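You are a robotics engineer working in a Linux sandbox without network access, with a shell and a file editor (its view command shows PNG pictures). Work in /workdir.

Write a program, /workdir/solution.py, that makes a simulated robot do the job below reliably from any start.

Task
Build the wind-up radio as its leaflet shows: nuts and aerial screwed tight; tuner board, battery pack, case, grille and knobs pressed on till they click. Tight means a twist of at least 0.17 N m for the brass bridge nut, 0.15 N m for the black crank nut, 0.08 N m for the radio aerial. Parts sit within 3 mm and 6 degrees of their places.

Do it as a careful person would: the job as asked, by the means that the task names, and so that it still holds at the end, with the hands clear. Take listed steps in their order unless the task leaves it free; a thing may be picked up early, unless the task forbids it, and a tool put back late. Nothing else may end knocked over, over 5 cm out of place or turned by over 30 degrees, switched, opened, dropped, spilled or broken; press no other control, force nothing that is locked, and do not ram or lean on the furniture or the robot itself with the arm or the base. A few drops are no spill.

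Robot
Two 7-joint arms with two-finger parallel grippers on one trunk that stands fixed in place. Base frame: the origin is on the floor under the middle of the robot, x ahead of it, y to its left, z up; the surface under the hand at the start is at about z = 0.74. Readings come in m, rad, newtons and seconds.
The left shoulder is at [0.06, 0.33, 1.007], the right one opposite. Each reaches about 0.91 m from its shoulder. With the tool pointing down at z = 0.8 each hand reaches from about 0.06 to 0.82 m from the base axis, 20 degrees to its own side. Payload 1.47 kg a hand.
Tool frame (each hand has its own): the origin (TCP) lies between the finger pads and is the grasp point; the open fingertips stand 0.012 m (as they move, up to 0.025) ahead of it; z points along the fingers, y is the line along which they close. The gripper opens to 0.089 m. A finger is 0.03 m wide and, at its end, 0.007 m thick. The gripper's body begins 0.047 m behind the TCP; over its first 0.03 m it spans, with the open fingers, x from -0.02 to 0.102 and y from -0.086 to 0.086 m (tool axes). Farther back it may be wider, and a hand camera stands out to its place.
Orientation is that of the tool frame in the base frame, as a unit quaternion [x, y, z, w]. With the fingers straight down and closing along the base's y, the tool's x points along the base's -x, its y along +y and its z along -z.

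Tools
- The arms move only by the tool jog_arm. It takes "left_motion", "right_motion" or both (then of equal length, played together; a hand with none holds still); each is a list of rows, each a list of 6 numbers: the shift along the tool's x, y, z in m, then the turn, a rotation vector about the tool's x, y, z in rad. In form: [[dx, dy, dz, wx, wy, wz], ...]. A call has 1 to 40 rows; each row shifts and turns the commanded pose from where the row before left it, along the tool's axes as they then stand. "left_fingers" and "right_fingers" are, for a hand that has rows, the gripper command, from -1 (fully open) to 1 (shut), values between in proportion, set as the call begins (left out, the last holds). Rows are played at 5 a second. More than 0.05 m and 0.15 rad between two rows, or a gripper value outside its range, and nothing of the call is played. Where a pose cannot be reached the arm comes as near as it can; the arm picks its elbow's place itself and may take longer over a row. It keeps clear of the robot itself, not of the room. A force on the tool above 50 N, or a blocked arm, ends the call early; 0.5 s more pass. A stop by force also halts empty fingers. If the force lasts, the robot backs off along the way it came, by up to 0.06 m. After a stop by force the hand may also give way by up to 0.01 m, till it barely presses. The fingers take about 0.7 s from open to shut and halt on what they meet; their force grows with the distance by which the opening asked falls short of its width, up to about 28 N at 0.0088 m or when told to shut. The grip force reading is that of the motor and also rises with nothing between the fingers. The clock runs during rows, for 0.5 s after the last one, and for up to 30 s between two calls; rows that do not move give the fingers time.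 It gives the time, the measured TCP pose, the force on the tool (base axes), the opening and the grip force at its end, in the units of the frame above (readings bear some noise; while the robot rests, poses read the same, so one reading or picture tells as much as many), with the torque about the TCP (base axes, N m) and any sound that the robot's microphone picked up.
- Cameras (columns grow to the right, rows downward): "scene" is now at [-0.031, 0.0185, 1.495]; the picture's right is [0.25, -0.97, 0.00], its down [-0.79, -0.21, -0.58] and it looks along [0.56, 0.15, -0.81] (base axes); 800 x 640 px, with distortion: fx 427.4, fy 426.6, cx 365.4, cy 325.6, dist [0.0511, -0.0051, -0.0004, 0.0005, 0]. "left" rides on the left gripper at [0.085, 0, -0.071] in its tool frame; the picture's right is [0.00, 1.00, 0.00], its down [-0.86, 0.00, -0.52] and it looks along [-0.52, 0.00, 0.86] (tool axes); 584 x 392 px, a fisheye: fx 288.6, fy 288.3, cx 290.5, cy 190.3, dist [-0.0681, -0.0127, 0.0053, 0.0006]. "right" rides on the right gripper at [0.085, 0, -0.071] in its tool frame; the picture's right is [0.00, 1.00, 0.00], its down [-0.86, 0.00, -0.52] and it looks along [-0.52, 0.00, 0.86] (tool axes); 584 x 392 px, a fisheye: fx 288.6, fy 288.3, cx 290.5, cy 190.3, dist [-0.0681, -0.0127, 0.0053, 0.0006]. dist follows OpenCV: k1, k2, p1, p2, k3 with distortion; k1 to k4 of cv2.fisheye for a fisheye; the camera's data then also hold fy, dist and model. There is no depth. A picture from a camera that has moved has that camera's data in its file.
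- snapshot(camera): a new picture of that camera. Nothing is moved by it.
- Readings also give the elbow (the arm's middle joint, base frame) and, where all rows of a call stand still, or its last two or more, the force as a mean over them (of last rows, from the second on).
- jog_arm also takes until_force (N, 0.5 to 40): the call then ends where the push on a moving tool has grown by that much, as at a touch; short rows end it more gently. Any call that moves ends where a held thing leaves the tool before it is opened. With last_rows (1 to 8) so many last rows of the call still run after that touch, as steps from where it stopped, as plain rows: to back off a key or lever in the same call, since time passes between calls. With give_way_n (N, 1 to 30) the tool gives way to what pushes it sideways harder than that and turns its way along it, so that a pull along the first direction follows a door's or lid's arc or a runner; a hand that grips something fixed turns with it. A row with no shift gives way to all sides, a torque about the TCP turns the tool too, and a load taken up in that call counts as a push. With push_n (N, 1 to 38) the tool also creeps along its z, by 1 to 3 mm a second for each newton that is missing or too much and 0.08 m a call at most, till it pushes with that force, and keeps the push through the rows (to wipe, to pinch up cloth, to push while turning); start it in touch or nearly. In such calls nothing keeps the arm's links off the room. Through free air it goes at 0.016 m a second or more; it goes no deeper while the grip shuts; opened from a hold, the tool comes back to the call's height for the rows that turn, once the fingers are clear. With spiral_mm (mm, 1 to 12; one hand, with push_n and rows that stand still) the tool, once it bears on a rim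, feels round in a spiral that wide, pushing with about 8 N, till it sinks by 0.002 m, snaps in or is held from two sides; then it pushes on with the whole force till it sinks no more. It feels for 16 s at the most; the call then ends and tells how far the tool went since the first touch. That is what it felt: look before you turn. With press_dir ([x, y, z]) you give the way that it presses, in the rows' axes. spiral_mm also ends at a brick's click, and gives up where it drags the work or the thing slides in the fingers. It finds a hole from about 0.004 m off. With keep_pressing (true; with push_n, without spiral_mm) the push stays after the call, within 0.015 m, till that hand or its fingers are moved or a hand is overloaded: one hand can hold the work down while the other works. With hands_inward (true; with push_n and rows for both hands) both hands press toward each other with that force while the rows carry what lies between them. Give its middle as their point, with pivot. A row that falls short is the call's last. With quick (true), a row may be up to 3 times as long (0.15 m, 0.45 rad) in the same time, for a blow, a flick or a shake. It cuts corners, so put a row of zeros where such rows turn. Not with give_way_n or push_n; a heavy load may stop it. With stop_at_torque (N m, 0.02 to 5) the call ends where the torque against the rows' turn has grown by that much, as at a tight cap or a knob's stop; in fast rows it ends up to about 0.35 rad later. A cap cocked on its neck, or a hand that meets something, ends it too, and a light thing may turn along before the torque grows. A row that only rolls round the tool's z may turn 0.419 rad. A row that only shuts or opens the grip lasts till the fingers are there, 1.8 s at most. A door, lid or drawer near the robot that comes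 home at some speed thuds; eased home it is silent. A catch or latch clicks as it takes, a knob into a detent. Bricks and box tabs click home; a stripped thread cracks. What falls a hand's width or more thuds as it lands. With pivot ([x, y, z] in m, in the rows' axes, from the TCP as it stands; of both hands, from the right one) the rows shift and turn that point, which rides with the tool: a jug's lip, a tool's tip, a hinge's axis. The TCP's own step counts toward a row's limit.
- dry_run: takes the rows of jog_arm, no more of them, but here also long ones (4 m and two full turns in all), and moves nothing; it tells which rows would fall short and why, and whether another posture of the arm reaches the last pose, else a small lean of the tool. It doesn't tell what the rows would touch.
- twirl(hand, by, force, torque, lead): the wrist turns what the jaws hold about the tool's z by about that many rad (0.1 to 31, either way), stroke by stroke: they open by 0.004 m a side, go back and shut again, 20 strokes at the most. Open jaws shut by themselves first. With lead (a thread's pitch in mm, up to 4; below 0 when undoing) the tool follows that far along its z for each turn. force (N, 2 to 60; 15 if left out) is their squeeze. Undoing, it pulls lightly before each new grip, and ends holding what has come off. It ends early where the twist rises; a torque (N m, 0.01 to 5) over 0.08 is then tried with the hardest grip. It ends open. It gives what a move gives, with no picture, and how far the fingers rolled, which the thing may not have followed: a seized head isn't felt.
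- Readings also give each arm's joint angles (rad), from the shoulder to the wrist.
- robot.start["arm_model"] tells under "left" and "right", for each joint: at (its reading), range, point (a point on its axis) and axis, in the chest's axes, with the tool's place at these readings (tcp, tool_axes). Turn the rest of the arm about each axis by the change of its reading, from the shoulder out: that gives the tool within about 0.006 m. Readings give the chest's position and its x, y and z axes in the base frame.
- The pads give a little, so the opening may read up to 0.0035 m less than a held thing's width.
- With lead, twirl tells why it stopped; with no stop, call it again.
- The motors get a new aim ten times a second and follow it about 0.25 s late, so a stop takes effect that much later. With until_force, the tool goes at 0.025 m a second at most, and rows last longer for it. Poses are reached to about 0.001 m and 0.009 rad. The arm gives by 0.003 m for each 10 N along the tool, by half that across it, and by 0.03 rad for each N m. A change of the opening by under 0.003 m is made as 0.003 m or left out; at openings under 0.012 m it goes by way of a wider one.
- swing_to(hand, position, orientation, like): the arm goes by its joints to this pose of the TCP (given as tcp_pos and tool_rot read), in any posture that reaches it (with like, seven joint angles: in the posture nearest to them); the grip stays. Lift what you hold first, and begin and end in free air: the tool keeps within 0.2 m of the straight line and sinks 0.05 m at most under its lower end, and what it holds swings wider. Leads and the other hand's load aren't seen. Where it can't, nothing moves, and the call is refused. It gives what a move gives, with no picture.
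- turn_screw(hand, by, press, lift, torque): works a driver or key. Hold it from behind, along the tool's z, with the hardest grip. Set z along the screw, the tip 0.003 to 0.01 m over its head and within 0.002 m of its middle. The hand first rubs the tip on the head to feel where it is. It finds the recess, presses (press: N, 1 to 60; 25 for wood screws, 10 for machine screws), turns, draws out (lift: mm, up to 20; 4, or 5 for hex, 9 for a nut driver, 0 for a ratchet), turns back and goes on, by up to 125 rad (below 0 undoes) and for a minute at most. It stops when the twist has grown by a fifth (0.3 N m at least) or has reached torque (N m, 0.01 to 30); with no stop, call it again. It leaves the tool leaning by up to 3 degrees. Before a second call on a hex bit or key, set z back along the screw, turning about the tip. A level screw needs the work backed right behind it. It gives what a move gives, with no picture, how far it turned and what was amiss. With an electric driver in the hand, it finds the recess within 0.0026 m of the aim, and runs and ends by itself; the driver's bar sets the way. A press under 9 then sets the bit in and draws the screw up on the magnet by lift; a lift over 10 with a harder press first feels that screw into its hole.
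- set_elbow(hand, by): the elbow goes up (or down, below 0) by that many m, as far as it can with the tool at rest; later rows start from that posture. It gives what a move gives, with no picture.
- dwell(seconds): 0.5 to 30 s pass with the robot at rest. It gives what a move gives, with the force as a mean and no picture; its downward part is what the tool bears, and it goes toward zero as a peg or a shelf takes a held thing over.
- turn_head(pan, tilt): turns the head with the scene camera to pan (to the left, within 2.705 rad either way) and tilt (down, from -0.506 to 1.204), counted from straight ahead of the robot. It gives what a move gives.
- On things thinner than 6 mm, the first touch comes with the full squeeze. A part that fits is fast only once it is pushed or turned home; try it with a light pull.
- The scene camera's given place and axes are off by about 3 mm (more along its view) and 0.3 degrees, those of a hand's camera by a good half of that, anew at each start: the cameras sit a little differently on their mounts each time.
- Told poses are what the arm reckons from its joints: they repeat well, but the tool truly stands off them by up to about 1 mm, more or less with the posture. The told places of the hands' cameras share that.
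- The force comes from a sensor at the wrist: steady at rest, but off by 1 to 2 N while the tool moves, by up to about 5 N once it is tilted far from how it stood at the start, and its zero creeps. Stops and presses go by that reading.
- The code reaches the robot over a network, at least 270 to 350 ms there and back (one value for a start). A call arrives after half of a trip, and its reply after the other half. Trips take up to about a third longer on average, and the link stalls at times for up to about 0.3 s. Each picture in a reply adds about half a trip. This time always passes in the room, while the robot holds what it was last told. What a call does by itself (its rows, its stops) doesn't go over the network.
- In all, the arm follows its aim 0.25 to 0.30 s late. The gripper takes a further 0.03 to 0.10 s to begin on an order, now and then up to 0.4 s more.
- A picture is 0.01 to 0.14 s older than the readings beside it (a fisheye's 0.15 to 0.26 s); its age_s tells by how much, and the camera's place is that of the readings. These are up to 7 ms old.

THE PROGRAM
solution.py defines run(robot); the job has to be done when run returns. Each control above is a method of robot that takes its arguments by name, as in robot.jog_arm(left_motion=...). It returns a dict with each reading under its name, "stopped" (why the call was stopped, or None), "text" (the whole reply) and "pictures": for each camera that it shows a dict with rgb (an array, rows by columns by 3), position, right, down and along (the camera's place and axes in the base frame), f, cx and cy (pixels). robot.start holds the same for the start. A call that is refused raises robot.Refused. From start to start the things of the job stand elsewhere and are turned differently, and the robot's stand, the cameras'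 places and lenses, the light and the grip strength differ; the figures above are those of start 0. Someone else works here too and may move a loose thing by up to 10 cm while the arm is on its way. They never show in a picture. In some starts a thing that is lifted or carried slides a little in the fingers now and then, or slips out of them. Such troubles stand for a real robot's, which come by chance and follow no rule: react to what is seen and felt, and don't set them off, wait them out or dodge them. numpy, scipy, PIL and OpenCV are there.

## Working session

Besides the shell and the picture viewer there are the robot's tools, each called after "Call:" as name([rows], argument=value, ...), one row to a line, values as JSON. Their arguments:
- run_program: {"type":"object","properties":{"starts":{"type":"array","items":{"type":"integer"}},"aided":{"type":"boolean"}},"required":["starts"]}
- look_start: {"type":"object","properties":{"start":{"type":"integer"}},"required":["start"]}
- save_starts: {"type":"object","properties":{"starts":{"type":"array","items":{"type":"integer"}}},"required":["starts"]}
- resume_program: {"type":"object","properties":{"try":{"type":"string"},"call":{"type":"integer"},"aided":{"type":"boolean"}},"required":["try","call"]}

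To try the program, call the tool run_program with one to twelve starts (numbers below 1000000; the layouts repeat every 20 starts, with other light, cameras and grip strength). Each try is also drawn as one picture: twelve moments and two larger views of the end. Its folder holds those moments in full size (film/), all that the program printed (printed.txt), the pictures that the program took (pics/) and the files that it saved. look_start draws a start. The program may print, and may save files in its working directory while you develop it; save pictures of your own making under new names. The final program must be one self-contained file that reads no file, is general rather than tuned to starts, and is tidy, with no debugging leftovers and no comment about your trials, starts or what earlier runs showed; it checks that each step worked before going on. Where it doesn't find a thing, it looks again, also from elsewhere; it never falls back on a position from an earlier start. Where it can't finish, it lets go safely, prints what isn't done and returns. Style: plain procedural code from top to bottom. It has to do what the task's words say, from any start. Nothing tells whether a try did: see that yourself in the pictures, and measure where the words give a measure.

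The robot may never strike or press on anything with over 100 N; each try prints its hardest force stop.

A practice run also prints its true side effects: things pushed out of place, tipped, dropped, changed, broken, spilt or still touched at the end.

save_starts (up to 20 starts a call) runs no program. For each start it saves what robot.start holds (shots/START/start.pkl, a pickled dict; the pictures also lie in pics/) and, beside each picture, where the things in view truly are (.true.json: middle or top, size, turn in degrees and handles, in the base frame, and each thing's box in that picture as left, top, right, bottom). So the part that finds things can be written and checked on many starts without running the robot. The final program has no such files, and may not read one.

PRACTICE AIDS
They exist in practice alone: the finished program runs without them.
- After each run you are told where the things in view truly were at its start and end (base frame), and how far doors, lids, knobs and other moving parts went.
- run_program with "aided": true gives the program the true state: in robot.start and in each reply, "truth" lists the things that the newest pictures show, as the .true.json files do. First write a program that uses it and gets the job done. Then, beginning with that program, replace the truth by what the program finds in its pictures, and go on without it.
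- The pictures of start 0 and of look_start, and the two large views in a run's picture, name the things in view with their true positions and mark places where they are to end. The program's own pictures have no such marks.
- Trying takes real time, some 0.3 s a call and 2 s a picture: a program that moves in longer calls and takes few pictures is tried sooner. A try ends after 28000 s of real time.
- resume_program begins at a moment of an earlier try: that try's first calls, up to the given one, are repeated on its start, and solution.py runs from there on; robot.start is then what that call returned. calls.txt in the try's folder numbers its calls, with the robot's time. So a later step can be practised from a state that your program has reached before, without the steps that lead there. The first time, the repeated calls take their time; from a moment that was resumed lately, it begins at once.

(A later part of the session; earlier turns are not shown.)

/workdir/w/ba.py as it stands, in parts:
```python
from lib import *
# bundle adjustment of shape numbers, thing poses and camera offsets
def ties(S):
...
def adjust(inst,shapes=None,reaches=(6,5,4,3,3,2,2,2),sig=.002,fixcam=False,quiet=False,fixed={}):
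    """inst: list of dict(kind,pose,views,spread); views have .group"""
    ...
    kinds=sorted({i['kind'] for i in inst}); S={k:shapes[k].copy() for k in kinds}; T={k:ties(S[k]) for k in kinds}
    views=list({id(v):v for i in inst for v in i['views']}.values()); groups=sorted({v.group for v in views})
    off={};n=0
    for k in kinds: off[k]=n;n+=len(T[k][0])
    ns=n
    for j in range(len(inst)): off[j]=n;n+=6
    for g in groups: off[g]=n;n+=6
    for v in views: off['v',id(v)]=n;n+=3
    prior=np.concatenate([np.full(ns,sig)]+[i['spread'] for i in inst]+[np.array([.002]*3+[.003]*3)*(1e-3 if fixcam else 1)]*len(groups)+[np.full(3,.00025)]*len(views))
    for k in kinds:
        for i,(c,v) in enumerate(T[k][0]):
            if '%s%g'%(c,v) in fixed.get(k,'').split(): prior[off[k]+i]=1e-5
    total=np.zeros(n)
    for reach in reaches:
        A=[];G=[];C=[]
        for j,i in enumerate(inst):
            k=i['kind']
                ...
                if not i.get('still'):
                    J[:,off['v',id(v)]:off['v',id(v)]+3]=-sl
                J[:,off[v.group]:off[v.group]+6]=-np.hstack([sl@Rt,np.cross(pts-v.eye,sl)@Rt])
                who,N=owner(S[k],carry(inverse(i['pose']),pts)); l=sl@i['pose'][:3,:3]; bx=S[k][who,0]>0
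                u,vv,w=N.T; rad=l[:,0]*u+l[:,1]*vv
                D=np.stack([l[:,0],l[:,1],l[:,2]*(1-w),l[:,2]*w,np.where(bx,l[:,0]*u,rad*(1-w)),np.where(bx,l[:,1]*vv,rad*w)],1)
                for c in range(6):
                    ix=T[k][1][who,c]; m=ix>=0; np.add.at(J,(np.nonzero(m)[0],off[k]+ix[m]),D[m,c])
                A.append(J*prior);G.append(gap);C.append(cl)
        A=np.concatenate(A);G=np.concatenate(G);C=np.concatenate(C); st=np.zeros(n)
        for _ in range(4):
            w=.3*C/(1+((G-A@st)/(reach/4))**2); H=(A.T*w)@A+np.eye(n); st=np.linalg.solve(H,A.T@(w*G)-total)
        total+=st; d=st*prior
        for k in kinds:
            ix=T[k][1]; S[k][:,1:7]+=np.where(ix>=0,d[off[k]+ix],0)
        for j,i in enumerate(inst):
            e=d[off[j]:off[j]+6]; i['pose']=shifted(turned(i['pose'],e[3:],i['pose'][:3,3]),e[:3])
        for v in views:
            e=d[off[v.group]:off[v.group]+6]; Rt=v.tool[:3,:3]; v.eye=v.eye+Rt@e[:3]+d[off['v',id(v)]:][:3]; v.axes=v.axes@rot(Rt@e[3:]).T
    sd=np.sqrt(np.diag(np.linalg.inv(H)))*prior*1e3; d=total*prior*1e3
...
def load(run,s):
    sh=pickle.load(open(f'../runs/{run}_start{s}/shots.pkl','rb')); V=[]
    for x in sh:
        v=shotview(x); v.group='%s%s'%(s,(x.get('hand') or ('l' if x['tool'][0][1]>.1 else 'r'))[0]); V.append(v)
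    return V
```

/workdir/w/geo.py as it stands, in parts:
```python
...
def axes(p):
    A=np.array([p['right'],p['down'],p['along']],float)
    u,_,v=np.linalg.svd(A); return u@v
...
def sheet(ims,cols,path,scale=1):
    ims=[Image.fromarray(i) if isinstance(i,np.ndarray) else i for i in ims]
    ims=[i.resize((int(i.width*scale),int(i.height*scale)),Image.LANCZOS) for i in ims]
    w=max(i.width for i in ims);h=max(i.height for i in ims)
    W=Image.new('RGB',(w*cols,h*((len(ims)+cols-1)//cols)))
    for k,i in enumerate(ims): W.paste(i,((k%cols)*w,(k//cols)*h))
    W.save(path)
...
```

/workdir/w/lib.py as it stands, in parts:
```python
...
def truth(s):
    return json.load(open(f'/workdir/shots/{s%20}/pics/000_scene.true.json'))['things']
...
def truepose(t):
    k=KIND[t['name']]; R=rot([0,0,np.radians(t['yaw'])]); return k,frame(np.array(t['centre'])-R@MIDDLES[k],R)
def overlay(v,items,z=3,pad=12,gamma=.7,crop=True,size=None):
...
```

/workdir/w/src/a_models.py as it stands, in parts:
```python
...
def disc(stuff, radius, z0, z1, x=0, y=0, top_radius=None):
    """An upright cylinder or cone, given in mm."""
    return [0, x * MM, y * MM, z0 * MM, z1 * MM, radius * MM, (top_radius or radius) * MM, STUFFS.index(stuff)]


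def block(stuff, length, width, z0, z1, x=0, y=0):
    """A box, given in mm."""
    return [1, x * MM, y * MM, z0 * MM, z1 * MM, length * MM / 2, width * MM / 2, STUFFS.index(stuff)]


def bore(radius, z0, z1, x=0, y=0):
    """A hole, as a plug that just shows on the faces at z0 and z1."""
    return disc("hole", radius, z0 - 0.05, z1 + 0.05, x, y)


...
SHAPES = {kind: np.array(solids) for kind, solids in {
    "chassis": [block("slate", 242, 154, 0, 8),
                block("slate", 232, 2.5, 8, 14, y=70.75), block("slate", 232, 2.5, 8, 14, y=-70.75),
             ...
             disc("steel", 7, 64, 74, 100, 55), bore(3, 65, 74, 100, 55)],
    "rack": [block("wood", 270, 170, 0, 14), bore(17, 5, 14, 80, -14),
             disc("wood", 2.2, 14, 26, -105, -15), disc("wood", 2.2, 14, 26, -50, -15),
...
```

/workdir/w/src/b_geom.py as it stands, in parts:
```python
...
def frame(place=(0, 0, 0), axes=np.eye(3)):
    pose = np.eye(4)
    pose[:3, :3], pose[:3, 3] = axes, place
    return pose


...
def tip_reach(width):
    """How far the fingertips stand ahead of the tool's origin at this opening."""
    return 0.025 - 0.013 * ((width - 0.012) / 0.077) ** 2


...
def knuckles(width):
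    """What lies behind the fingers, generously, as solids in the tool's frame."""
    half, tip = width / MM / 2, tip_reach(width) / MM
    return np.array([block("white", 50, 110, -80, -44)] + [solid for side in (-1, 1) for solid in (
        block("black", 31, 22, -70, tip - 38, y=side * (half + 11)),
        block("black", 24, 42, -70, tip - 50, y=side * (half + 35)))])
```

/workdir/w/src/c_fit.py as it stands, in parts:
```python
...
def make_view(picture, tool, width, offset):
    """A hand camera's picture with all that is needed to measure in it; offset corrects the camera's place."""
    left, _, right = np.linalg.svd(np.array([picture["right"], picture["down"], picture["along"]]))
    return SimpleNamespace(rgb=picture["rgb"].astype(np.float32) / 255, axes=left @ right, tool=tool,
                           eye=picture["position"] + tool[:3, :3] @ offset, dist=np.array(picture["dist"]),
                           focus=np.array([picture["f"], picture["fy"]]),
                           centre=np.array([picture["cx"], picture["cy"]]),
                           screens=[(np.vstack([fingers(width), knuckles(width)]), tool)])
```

View /workdir/w/a.png

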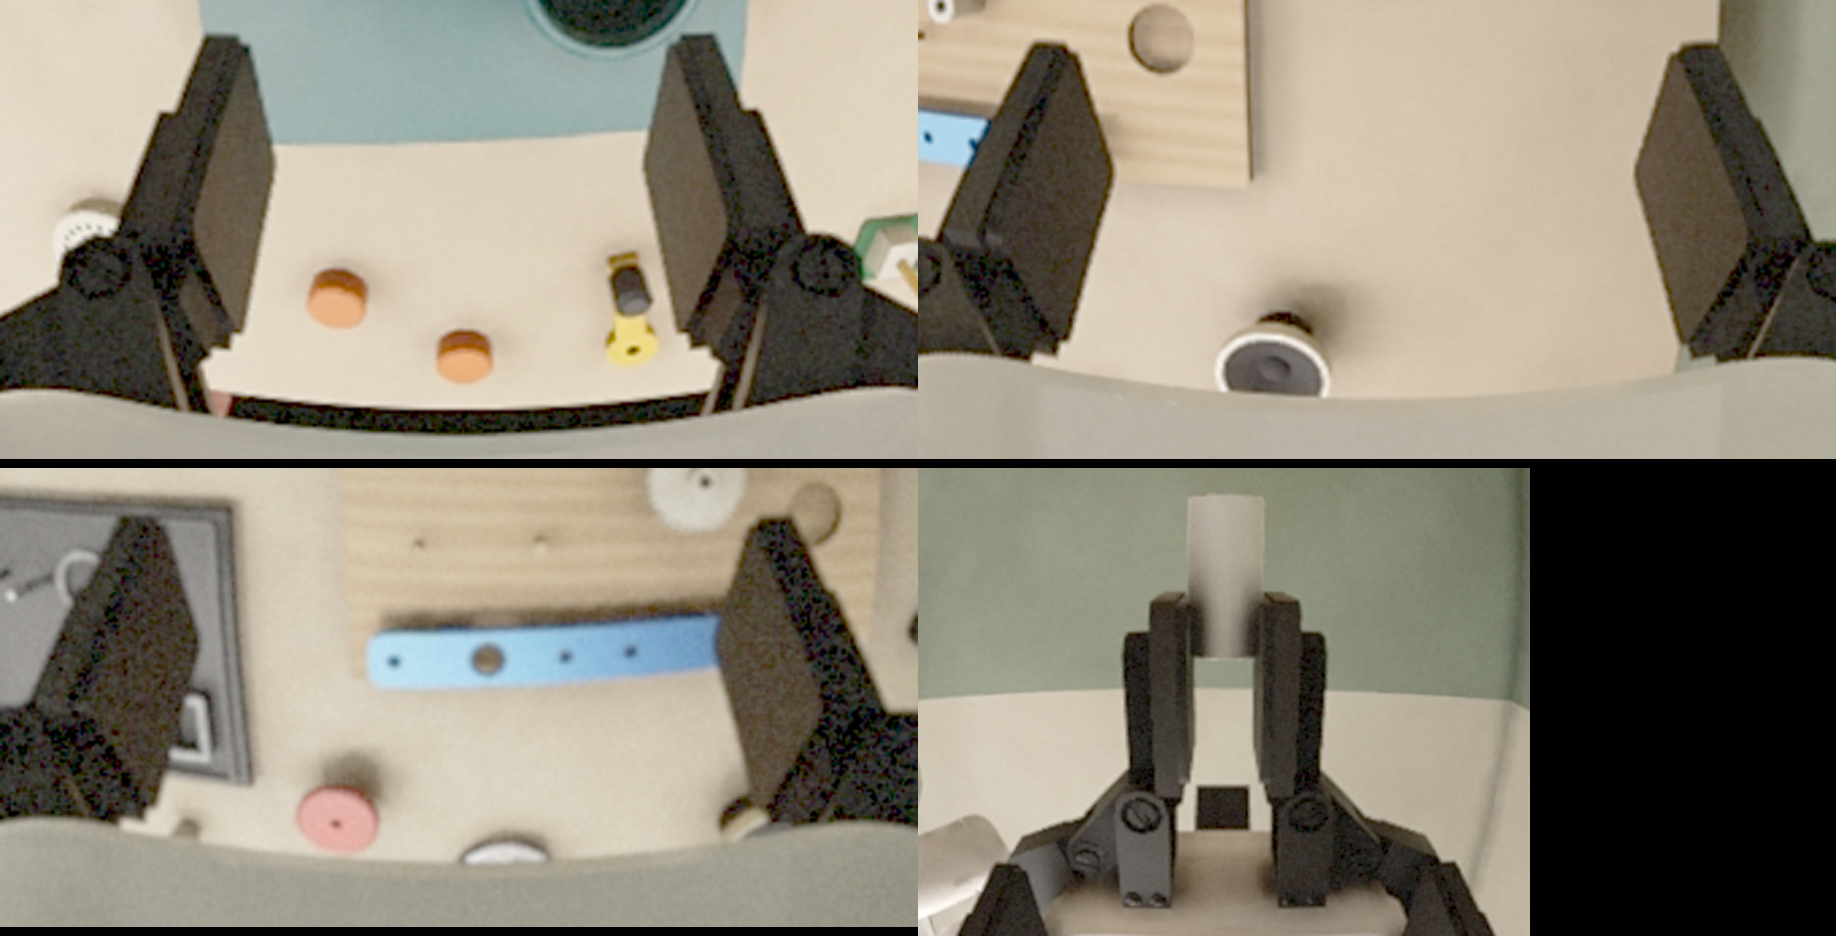

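View /workdir/w/b.png

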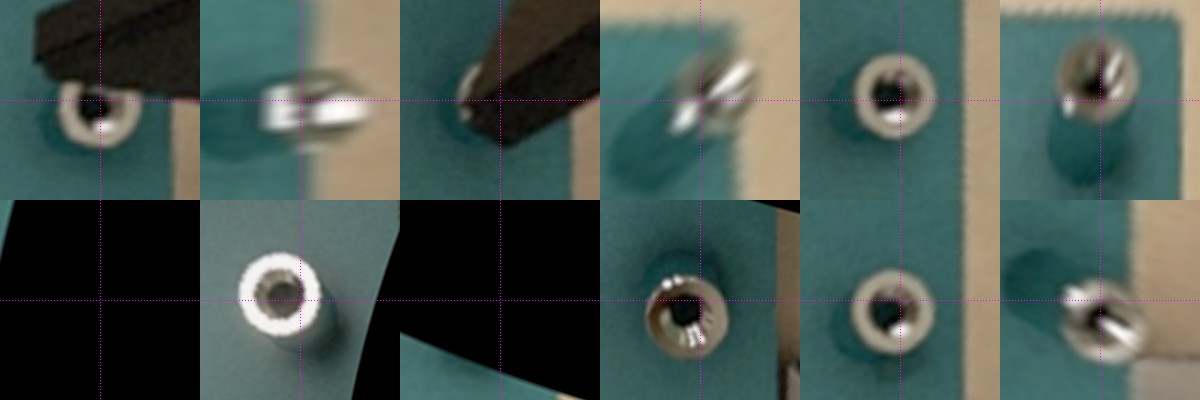

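```bash
cd /workdir/w; cat > t2.py <<'EOF'
from ba import *
inst=[]
for r,s in [('004',26),('004',6)]+[('005',s) for s in (0,1,2,4,8,10,12,13,15,16,18)]:
    V=load(r,s); T=truth(s)
    for n in ('radio chassis','teal radio case'):
        k,P=truepose([t for t in T if t['name']==n][0])
        vs=[v for v in V if v.tag=='around' and (v.name==n or v.name==k)]
        for v in vs: v.group='%dl'%s
        if vs: inst.append(dict(kind=k,pose=P,views=vs,spread=np.array([.0005,.0005,1e-5,1e-4,1e-4,.01]),screens=[]))
        if k=='chassis':
          for v in vs[:5]:
            u=SimpleNamespace(**vars(v)); u.screens=[(knuckles(v.width),v.tool)]
            for sd in (1,-1):
                inst.append(dict(kind='finger',pose=v.tool@frame([0,sd*v.width/2,tip_reach(v.width)],rot([0,0,np.pi*(sd<0)])),views=[u],spread=np.full(6,1e-6),still=True))
F,L=10,17
SH={'chassis':np.array([block("slate", 242, 154, 0, F),
                block("slate", 231, 3, F, L, y=70), block("slate", 231, 3, F, L, y=-70),
                block("slate", 3, 137, F, L, x=114), block("slate", 3, 137, F, L, x=-114),
                disc("steel", 2.5, F, 64, -92.5, 35), disc("steel", 2.5, F, 112, -50, 35),
                disc("steel", 2.5, F, 54, -15, 35), disc("steel", 2.5, F, 54, 15, 35),
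                disc("steel", 2.5, F, 64, 74.5, 35),
                disc("grey", 17.3, F, 20, 41.5, 35), bore(14.3, F, 20, 41.5, 35),
                disc("grey", 20.3, F, 20, -68.5, -35), bore(16.5, F, 20, -68.5, -35),
                disc("grey", 5.3, F, 22, -14, -46), disc("grey", 5.3, F, 22, 20, -23), disc("grey", 5.3, F, 22, 54, -46),
                disc("grey", 2.75, 22, 31, -14, -46), disc("grey", 2.75, 22, 31, 20, -23),
                disc("grey", 2.75, 22, 31, 54, -46),
                block("grey", 22, 36, F, 26, 94.5, -35), block("hole", 16, 30, 9, 26.05, 94.5, -35)]),
'case':np.array([block("teal", 238, 150, 0, 62), block("black", 76, 20, 62, 78, 16, 16.5),
             block("paper", 71, 17, 77, 78.05, 16, 16.5),
             disc("teal", 24.5, 62, 70, -68, -35), bore(21.5, 61, 70, -68, -35), bore(9, 61, 62, -50, 35),
             bore(4.5, 61, 62, -3, -31), bore(4.5, 61, 62, 43, -31),
             disc("steel", 8, 62, 76, 98, 46), bore(4, 65, 76, 98, 46)]),
'finger':np.array([block('black',30,6.5,-38,.25,y=3.75),block('black',16,5,-40,-8,y=9.5)])}
S,cam=adjust(inst,SH,reaches=(4,4,3,3,2,2,2,2),fixed={'chassis':'','case':''})
print(np.mean(list(cam.values()),0)*1e3)
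pickle.dump((S,[(i['kind'],i['pose']) for i in inst],cam),open('ba1.pkl','wb'))
ims=[]
c=[i for i in inst if i['kind']=='case'][0]; f=[i for i in inst if i['kind']=='finger']
ims=[overlay(c['views'][m],[(S['case'],c['pose'])],z=2.4,gamma=.55,crop=False)[:620,200:1100] for m in (4,7)]
ims+=[overlay(f[j]['views'][0],[(S['finger'],f[j]['pose']),(S['finger'],f[j+1]['pose'])],z=2.6,gamma=.45) for j in (0,30)]
sheet(ims,2,'a.png')
EOF
time python t2.py
```

```text
bash:  2138 Killed                     python t2.py

real	0m7.252s
user	0m2.446s
sys	0m3.853s
```

View /workdir/w/a.png

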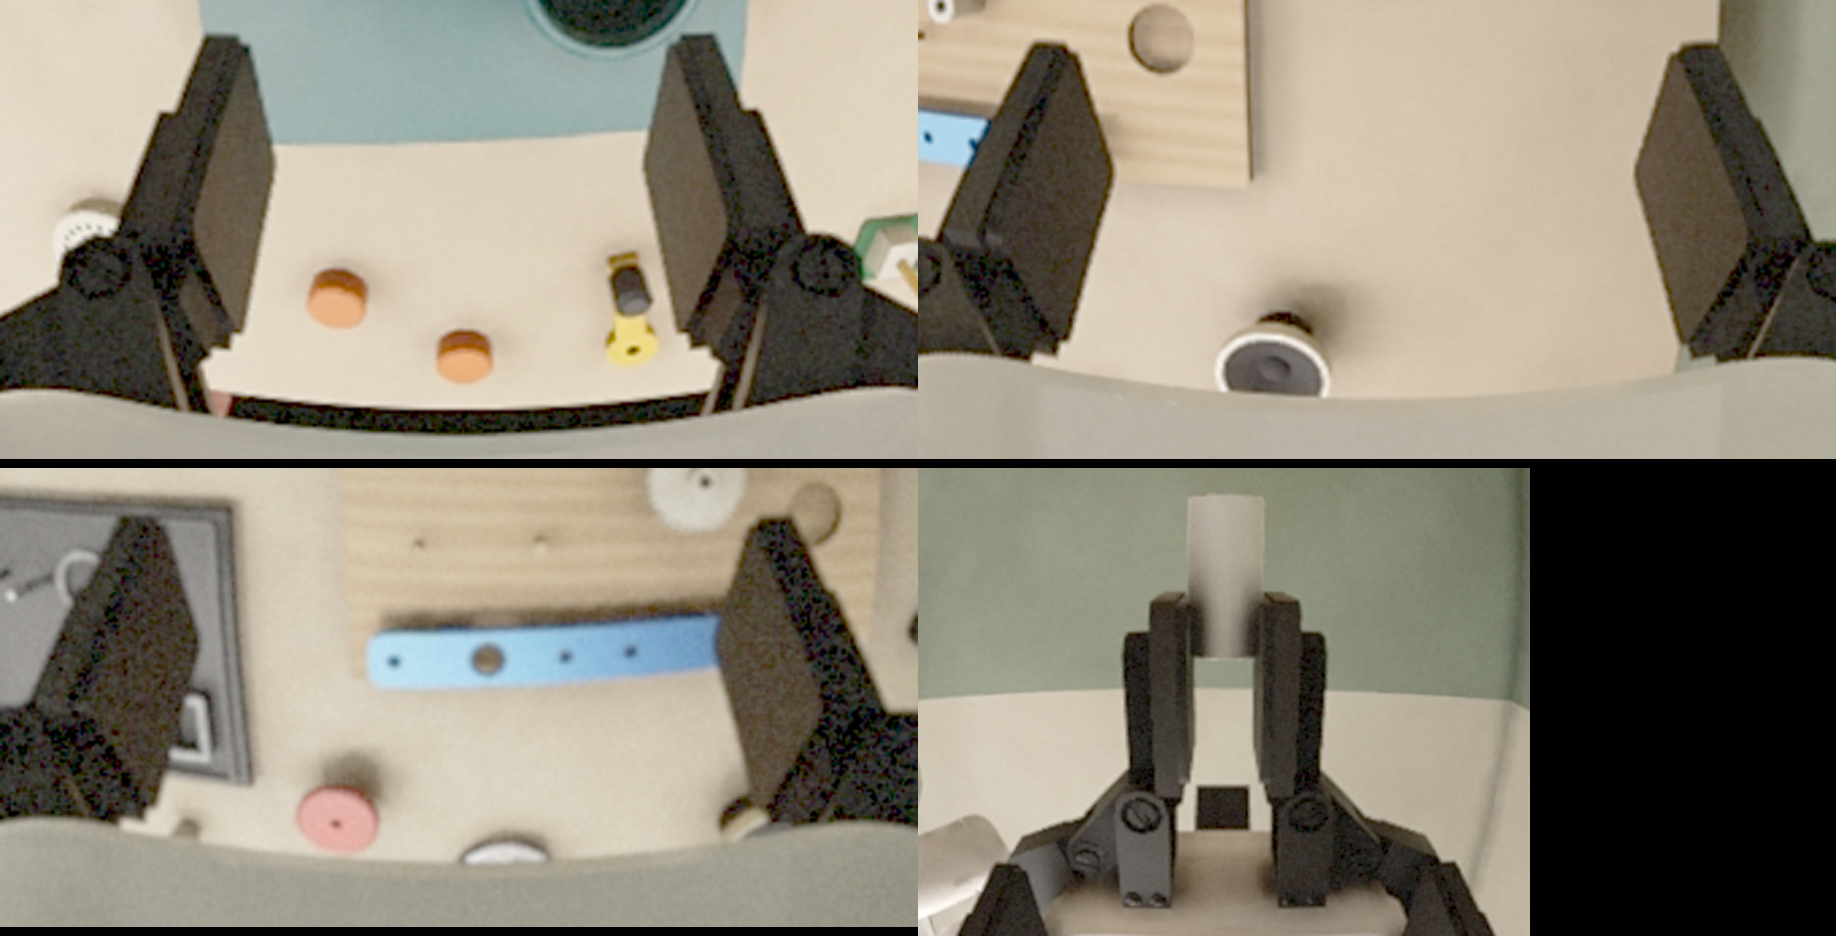

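```bash
cd /workdir/w; python - <<'EOF'
s=open('/workdir/w/ba.py').read()
s=s.replace("A.append(J*prior)","A.append(sp.csr_matrix(J*prior))").replace("A=np.concatenate(A);","A=sp.vstack(A).tocsr();").replace("H=(A.T*w)@A+np.eye(n)","H=(A.T@sp.diags(w)@A).toarray()+np.eye(n)").replace("from lib import *","from lib import *\nimport scipy.sparse as sp")
open('/workdir/w/ba.py','w').write(s)
EOF
time python t2.py
```

```text
case a35.5>35.4  a38>37.9  a119>119.1  b8.5>8.4  b10>8.4  b75>75.0  r4>4.8  r4.5>4.6  r8>7.9  r9>8.9  r21.5>21.6  r24.5>23.9  x-68>-69.0  x-50>-50.1  x-3>-3.1  x16>16.0  x43>43.0  x98>98.2  y-35>-35.5  y-31>-31.0  y16.5>16.5  y35>35.1  y46>45.1  z61>61.0?  z62>62.7  z65>65.0?  z70>68.4  z76>73.8  z77>78.2  z78>78.1
chassis a1.5>1.5  a8>7.6  a11>11.0  a115.5>114.4  a121>120.3  b1.5>1.6  b15>14.7  b18>18.1  b68.5>71.0  b77>76.5  r2.5>2.7  r2.75>2.5  r5.25>5.3  r14.25>14.4  r16.5>16.3  r17.25>17.4  r20.25>19.9  x-114>-113.6  x-92.5>-92.1  x-68.5>-68.2  x-50>-50.0  x-15>-15.0  x-14>-14.1  x15>15.0  x20>20.0  x41.5>41.2  x54>54.0  x74.5>74.1  x94.5>94.1  x114>113.6  y-70>-69.6  y-46>-46.1  y-35>-35.1  y-23>-23.1  y35>35.0  y70>69.6  z9>9.0?  z10>11.6  z17>18.5  z20>21.3  z22>23.5  z26>27.6  z31>32.5  z54>54.2  z64>64.4  z112>110.4
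finger a8>7.6  a15>14.6  b2.5>3.4?  b3.25>4.0  y3.75>4.2  y9.5>10.4?  z-40>-40.0?  z-38>-38.2  z-8>-7.1?  z0.25>-1.4
0l [ 0.41  0.53 -1.12] [-0.11 -0.09  0.03]; 10l [ 1.24 -0.21 -1.97] [-0.35 -0.17 -0.04]; 12l [ 0.81  0.45 -0.19] [ 0.06 -0.03 -0.08]; 13l [-2.58 -1.54  1.7 ] [-0.17  0.07  0.09]; 15l [-0.29 -0.75 -1.8 ] [-0.17 -0.    0.  ]; 16l [-1.69  0.04  1.51] [-0.06  0.03 -0.05]; 18l [-3.33  0.79  2.21] [-0.11 -0.03 -0.05]; 1l [ 0.64 -0.35  1.48] [-0.1  -0.08  0.01]; 26l [ 1.81 -0.15  0.31] [-0.28 -0.16  0.03]; 2l [-0.64 -0.54 -0.49] [-0.12 -0.03 -0.05]; 4l [ 0.09 -1.13 -0.58] [-0.17 -0.11  0.04]; 6l [ 1.29  2.21 -1.09] [-0.06  0.04 -0.02]; 8l [-1.47 -0.93  0.32] [ 0.08 -0.18  0.05]; inliers 0.7091867028432707
[-0.29 -0.12  0.02 -2.11 -0.98 -0.06]
real	0m26.598s
user	0m25.087s
sys	0m1.230s
```

View /workdir/w/a.png

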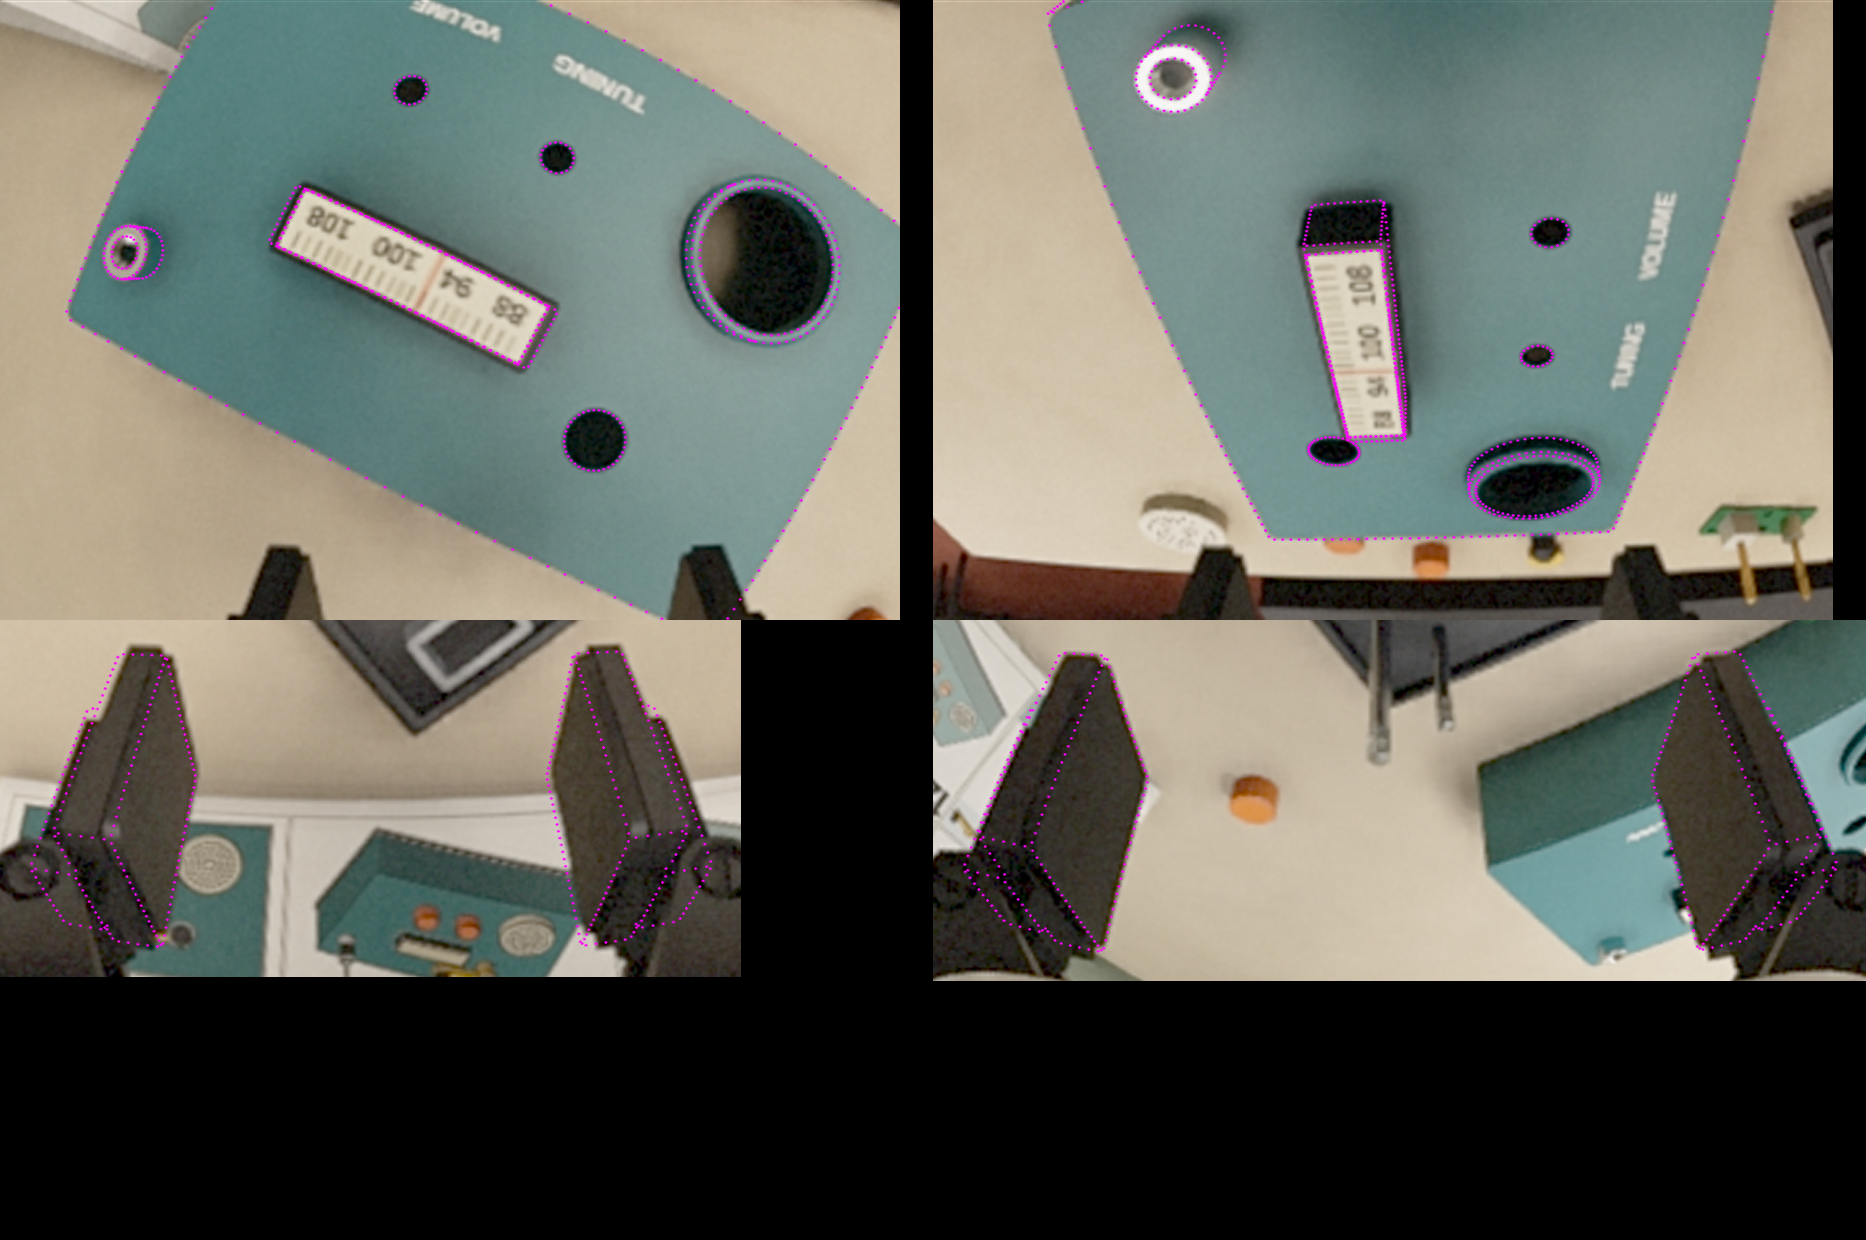

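```bash
cd /workdir/w; python - <<'EOF'
s=open('/workdir/w/src/c_fit.py').read()
s=s.replace('centre=np.array([picture["cx"], picture["cy"]]),','centre=np.array([picture["cx"], picture["cy"]]) - 0.5,')
open('/workdir/w/src/c_fit.py','w').write(s)
s=open('/workdir/w/src/a_models.py').read()
a=s.index('    "chassis": ['); b=s.index('    "rack": [')
s=s[:a]+'''    "chassis": [block("slate", 241, 153, 0, 11.7),
                block("slate", 230.5, 3, 11.7, 18.5, y=69.6), block("slate", 230.5, 3, 11.7, 18.5, y=-69.6),
                block("slate", 3, 136.2, 11.7, 18.5, x=113.7), block("slate", 3, 136.2, 11.7, 18.5, x=-113.7),
                disc("steel", 2.6, 11.7, 64.5, -92, 35), disc("steel", 2.6, 11.7, 111, -50, 35),
                disc("steel", 2.6, 11.7, 54.5, -15, 35), disc("steel", 2.6, 11.7, 54.5, 15, 35),
                disc("steel", 2.6, 11.7, 64.5, 74, 35),
                disc("grey", 17.4, 11.7, 21.5, 41.2, 35), bore(14.4, 11.7, 21.5, 41.2, 35),
                disc("grey", 19.9, 11.7, 21.5, -68, -35), bore(16.4, 11.7, 21.5, -68, -35),
                disc("grey", 5.3, 11.7, 23.7, -14, -46), disc("grey", 2.5, 23.7, 32.5, -14, -46),
                disc("grey", 5.3, 11.7, 23.7, 20, -23), disc("grey", 2.5, 23.7, 32.5, 20, -23),
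                disc("grey", 5.3, 11.7, 23.7, 54, -46), disc("grey", 2.5, 23.7, 32.5, 54, -46),
                block("grey", 22, 36, 11.7, 27.7, 94, -35), block("hole", 15.4, 29.4, 12, 27.75, 94, -35)],
    "case": [block("teal", 238, 150, 0, 62.7), block("black", 76, 20, 62.7, 78, 16, 16.5),
             block("paper", 71, 17, 77, 78.05, 16, 16.5),
             disc("teal", 25, 62.7, 69, -68, -35), bore(21.7, 62, 69, -68, -35), bore(8.9, 62, 62.7, -50, 35),
             bore(4.6, 62, 62.7, -3, -31), bore(4.6, 62, 62.7, 43, -31),
             disc("steel", 8, 62.7, 74, 98, 45), bore(4.8, 65, 74, 98, 45)],
'''+s[b:]
open('/workdir/w/src/a_models.py','w').write(s)
EOF
cat > t2.py <<'EOF'
from ba import *
inst=[];fin=[]
for r,s in [('004',26),('004',6)]+[('005',s) for s in (0,1,2,4,8,10,12,13,15,16,18)]:
    V=load(r,s); T=truth(s)
    for n in ('radio chassis','teal radio case'):
        k,P=truepose([t for t in T if t['name']==n][0])
        vs=[v for v in V if v.tag=='around' and (v.name==n or v.name==k)]
        for v in vs: v.group='%dl'%s
        if vs: inst.append(dict(kind=k,pose=P,views=vs,spread=np.array([.0005,.0005,1e-5,1e-4,1e-4,.01]),screens=[]))
        if k=='chassis': fin+=[SimpleNamespace(**vars(v)) for v in vs[:5]]
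S,cam=adjust(inst,reaches=(6,4,3,3,2,2,2,2),sig=.0003)
print(np.mean(list(cam.values()),0)*1e3); pickle.dump(cam,open('cam.pkl','wb'))
inst=[]
for u in fin:
    if u.width<.08: continue
    e=cam[u.group]; Rt=u.tool[:3,:3]; u.eye=u.eye+Rt@e[:3]; u.axes=u.axes@rot(Rt@e[3:]).T; u.screens=[(knuckles(u.width),u.tool)]
    for sd in (1,-1): inst.append(dict(kind='finger',pose=u.tool@frame([0,sd*u.width/2,tip_reach(u.width)],rot([0,0,np.pi*(sd<0)])),views=[u],spread=np.full(6,1e-6),still=True))
SH={'finger':np.array([block('black',30,5.5,-38,.25,y=4.25),block('black',28,1.5,-37,-1,y=.75),block('black',16,5,-40,-8,y=9.5)])}
S,c2=adjust(inst,SH,reaches=(3,3,2,2,2),fixcam=True,sig=.001)
f=inst
ims=[overlay(f[j]['views'][0],[(S['finger'],f[j]['pose']),(S['finger'],f[j+1]['pose'])],z=2.6,gamma=.45) for j in (0,30,50,80)]
sheet(ims,2,'a.png')
EOF
time python t2.py | cut -c1-1300
```

```text
case a35.5>35.4  a38>38.0  a119>119.1  b8.5>8.4  b10>8.4  b75>75.0  r4.5>4.5  r4.75>4.8  r8>8.0  r9>9.0  r21.75>22.7  r25>24.9  x-68>-67.8  x-50>-50.1  x-3>-3.1  x16>16.0  x43>43.0  x98>98.2  y-35>-34.9  y-31>-31.0  y16.5>16.5  y35>35.1  y45>45.1  z62>62.0  z62.75>62.8  z65>65.0  z69>68.7  z74>73.9  z77>78.0  z78>78.1
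chassis a1.5>1.6  a7.75>7.6  a11>11.0  a115.25>115.0  a120.5>120.3  b1.5>1.6  b14.75>14.8  b18>18.1  b68>68.2  b76.5>76.4  r2.5>2.5  r5.25>5.3  r14.5>14.5  r16.5>16.4  r17.5>17.5  r20>20.1  x-113.75>-113.6  x-92>-92.1  x-68>-68.2  x-50>-50.0  x-15>-15.0  x-14>-14.1  x15>15.0  x20>20.0  x41.25>41.2  x54>54.0  x74>74.1  x94>94.0  x113.75>113.7  y-69.5>-69.5  y-46>-46.1  y-35>-35.1  y-23>-23.1  y35>34.9  y69.5>69.5  z11.75>11.6  z12>12.0  z18.5>18.5  z21.5>21.2  z23.75>23.5  z27.75>27.6  z32.5>32.4  z54.5>54.2  z64.5>64.4  z111>110.5
0l [ 0.25  0.67 -1.6 ] [0.02 0.03 0.01]; 10l [ 1.47 -0.09 -2.25] [-0.24 -0.13 -0.01]; 12l [ 1.05  0.8  -0.33] [ 0.21  0.   -0.01]; 13l [-2.31 -1.35  1.42] [-0.02  0.11  0.04]; 15l [-0.12 -0.65 -1.84] [-0.04  0.04 -0.01]; 16l [-1.27 -0.15  1.32] [ 0.    0.03 -0.03]; 18l [-2.87  0.76  1.96] [-0.03 -0.04 -0.02]; 1l [ 0.75 -0.59  1.29] [-0.05 -0.02  0.  ]; 26l [ 1.91 -0.03  0.18] [-0.15 -0.08  0.01]; 2l [-0.38 -0.33 -0.65] [-0.  0. -0.]; 4l [ 0.33 -1.05 -1.  ] [-0.05 -0.06  0.02]; 6l [ 1.24  2.   -1.27] [-0.01  0.16  0.01]; 8l [-1.45 -1.   -0.33] [ 0.18 -0.09  0.01]; inliers 0.7428496181195681
[-0.11 -0.08 -0.24 -0.21 -0.06  0.03]
finger a8>8.6?  a14>14.6  a15>14.4  b0.75>0.1  b2.5>3.1?  b2.75>2.8  y0.75>0.3  y4.25>5.7  y9.5>10.1?  z-40>-40.0?  z-38>-38.0?  z-37>-37.3  z-8>-8.0?  z-1>-1.7  z0.25>-0.9
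0l [ 0. -0.  0.] [0. 0. 0.]; 10l [ 0. -0.  0.] [0. 0. 0.]; 12l [ 0. -0.  0.] [0. 0. 0.]; 13l [-0. -0. -0.] [ 0. -0.  0.]; 15l [ 0. -0. -0.] [ 0. -0.  0.]; 16l [-0.  0. -0.] [-0. -0. -0.]; 18l [-0. -0. -0.] [ 0. -0.  0.]; 1l [ 0.  0. -0.] [-0.  0. -0.]; 2l [-0. -0.  0.] [ 0. -0.  0.]; 4l [-0. -0.  0.] [0. 0. 0.]; 8l [ 0. -0.  0.] [0. 0. 0.]; inliers 0.4778372334478077
real	0m17.189s
user	0m17.074s
sys	0m0.538s
```

View /workdir/w/a.png

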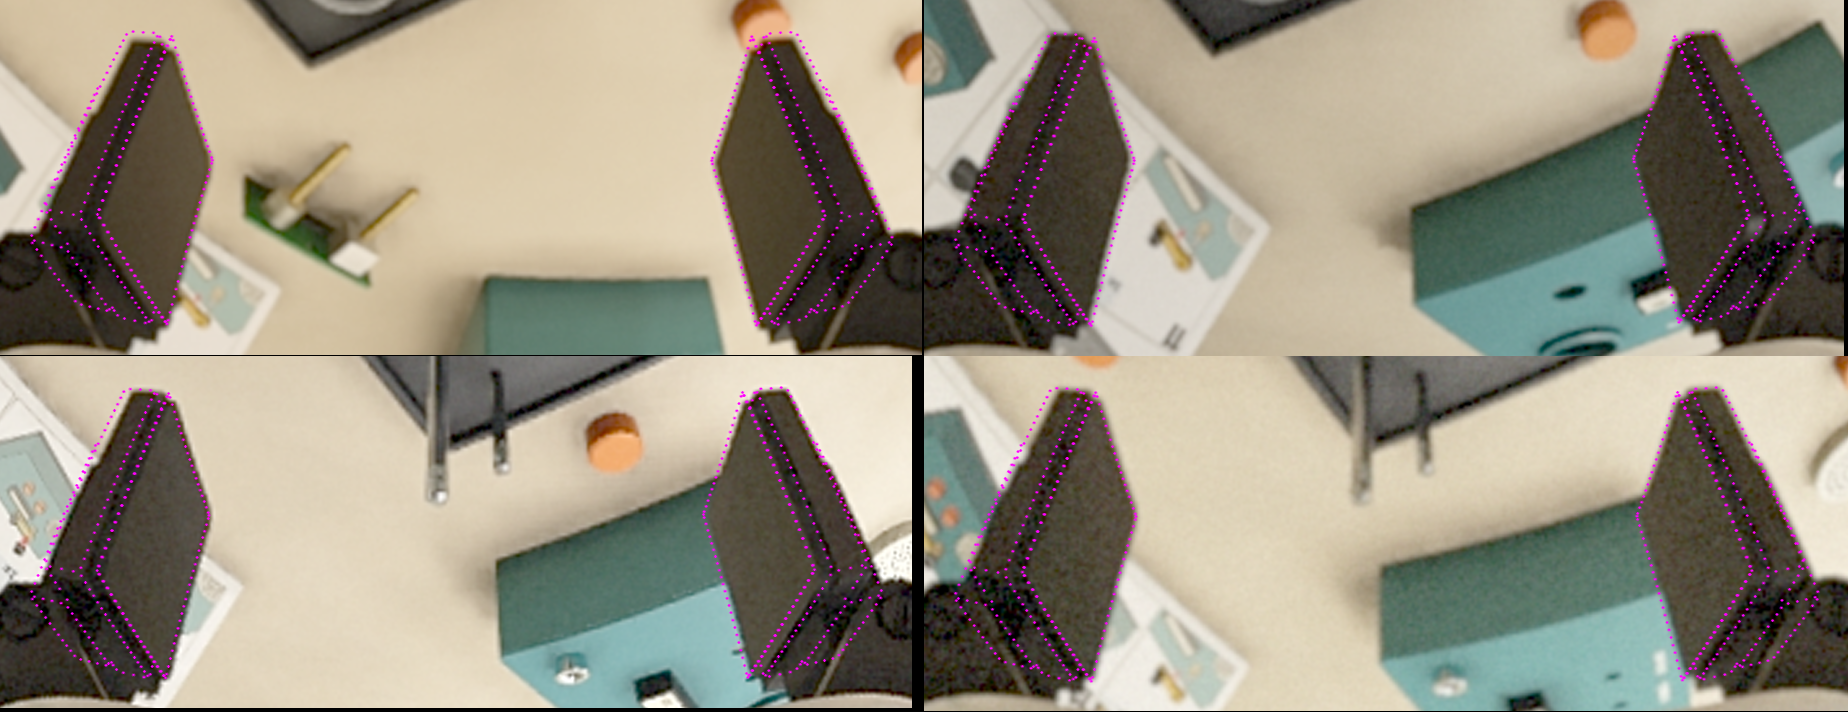

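```bash
cd /workdir/w; sed -i 's/(1e-3 if fixcam else 1)/(np.array(fixcam) if fixcam else 1)/' ba.py; cat > t2.py <<'EOF'
from ba import *
cam=pickle.load(open('cam.pkl','rb')); inst=[]; fin=[]
for s in (0,1,2,4,8,10,12,13,15,16,18):
  for u in load('005',s):
    if u.width<.08 or u.group not in cam or u.tag=='hover': continue
    e=cam[u.group]; Rt=u.tool[:3,:3]; u.eye=u.eye+Rt@e[:3]; u.axes=u.axes@rot(Rt@e[3:]).T; u.screens=[(knuckles(u.width),u.tool)]; fin.append(u)
    for sd in (1,-1): inst.append(dict(kind='finger',pose=u.tool@frame([0,sd*.0888/2,tip_reach(.0888)],rot([0,0,np.pi*(sd<0)])),views=[u],spread=np.full(6,1e-6),still=True))
SH={'finger':np.array([block('black',30,6,-38,-.5,y=4.5),block('black',28,1.5,-37,-1.5,y=.75),block('black',16,5,-40,-8,y=9.5)])}
S,c2=adjust(inst,SH,reaches=(5,4,3,3,2,2,2,2),fixcam=[.4]*3+[1e-3]*3,sig=.001)
print(np.mean(list(c2.values()),0)*1e3)
f=inst
ims=[overlay(f[j]['views'][0],[(S['finger'],f[j]['pose']),(S['finger'],f[j+1]['pose'])],z=2.6,gamma=.45) for j in (0,30,50,80)]
sheet(ims,2,'a.png')
EOF
time python t2.py | sed 's/\[[-0. ]*\];/;/g' | cut -c1-1300
```

```text
finger a8>8.0?  a14>14.6  a15>14.4  b0.75>0.0  b2.5>2.5?  b3>2.7  y0.75>0.3  y4.5>6.1  y9.5>9.5?  z-40>-40.0?  z-38>-38.0?  z-37>-37.3  z-8>-8.0?  z-1.5>-1.4  z-0.5>-0.8
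0l [0.28 0.19 0.18] ; 10l [ 0.41  0.04 -0.34] ; 12l [ 0.27 -0.17 -0.01] ; 13l [ 0.46 -0.6   0.26] ; 15l [ 0.21 -0.12 -0.2 ] ; 16l [ 0.26  0.15 -0.12] ; 18l [ 0.07 -0.38  0.06] ; 1l [ 0.55  0.24 -0.29] ; 2l [ 0.2  -0.25 -0.28] ; 4l [ 0.31 -0.34  0.47] ; 8l [0.25 0.03 0.64] ; inliers 0.5902655559466542
[ 0.3  -0.11  0.03 -0.    0.    0.  ]
real	0m10.805s
user	0m10.794s
sys	0m0.407s
```

View /workdir/w/a.png

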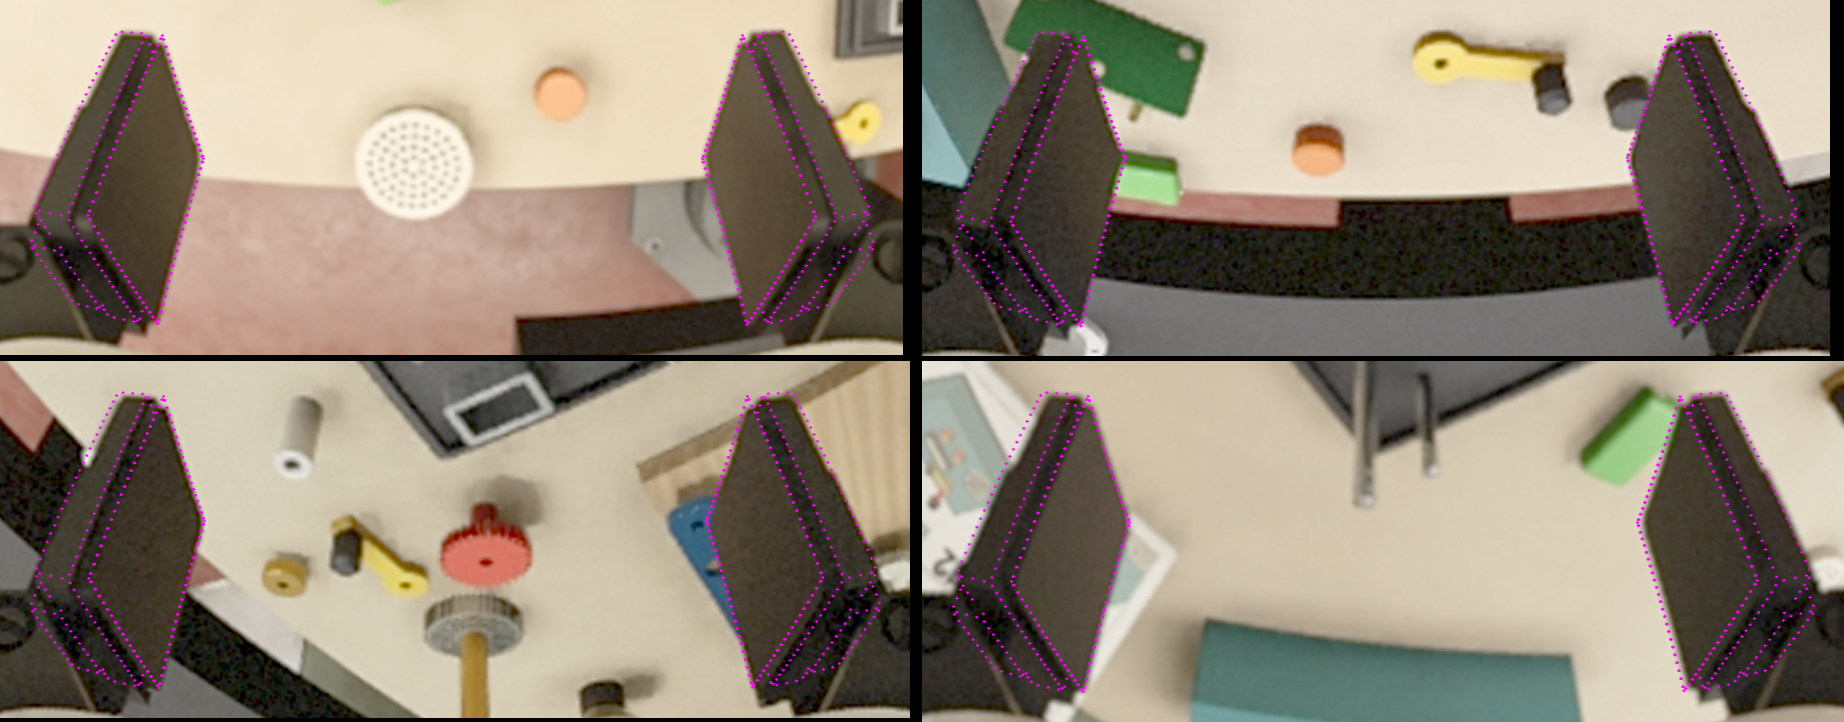

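```bash
cd /workdir/w; sed -i "s/^SH=.*/SH={'finger':np.array([block('black',29,7.0,-37,-1.25,y=3.75),block('black',20,5,-40,-9,y=9.75)])}/; s/reaches=(5,4,3,3,2,2,2,2)/reaches=(3,2,2,1.5,1.5,1.5,1.5)/; s/z=2.6,gamma=.45) for j in (0,30,50,80)/z=4,gamma=.6)[:420,:400] for j in (0,30,50,80)/; s/sheet(ims,2/sheet(ims,4/" t2.py;  python t2.py | sed 's/\[[-0. ]*\];/;/g' | cut -c1-1300
```

```text
finger a10>9.6?  a14.5>14.7  b2.5>2.7?  b3.5>4.0  y3.75>4.2  y9.75>9.9?  z-40>-40.0?  z-37>-37.0?  z-9>-9.3?  z-1.25>-1.5
0l [0.17 0.2  0.17] ; 10l [ 0.24  0.06 -0.34] ; 12l [ 0.17 -0.16 -0.09] ; 13l [ 0.25 -0.63  0.3 ] ; 15l [ 0.12 -0.15 -0.23] ; 16l [-0.02  0.15 -0.08] ; 18l [-0.19 -0.38  0.1 ] ; 1l [ 0.35  0.23 -0.26] ; 2l [ 0.01 -0.24 -0.29] ; 4l [ 0.22 -0.36  0.46] ; 8l [ 0.06 -0.01  0.6 ] ; inliers 0.6048709129008026
[ 0.13 -0.12  0.03 -0.    0.    0.  ]
```

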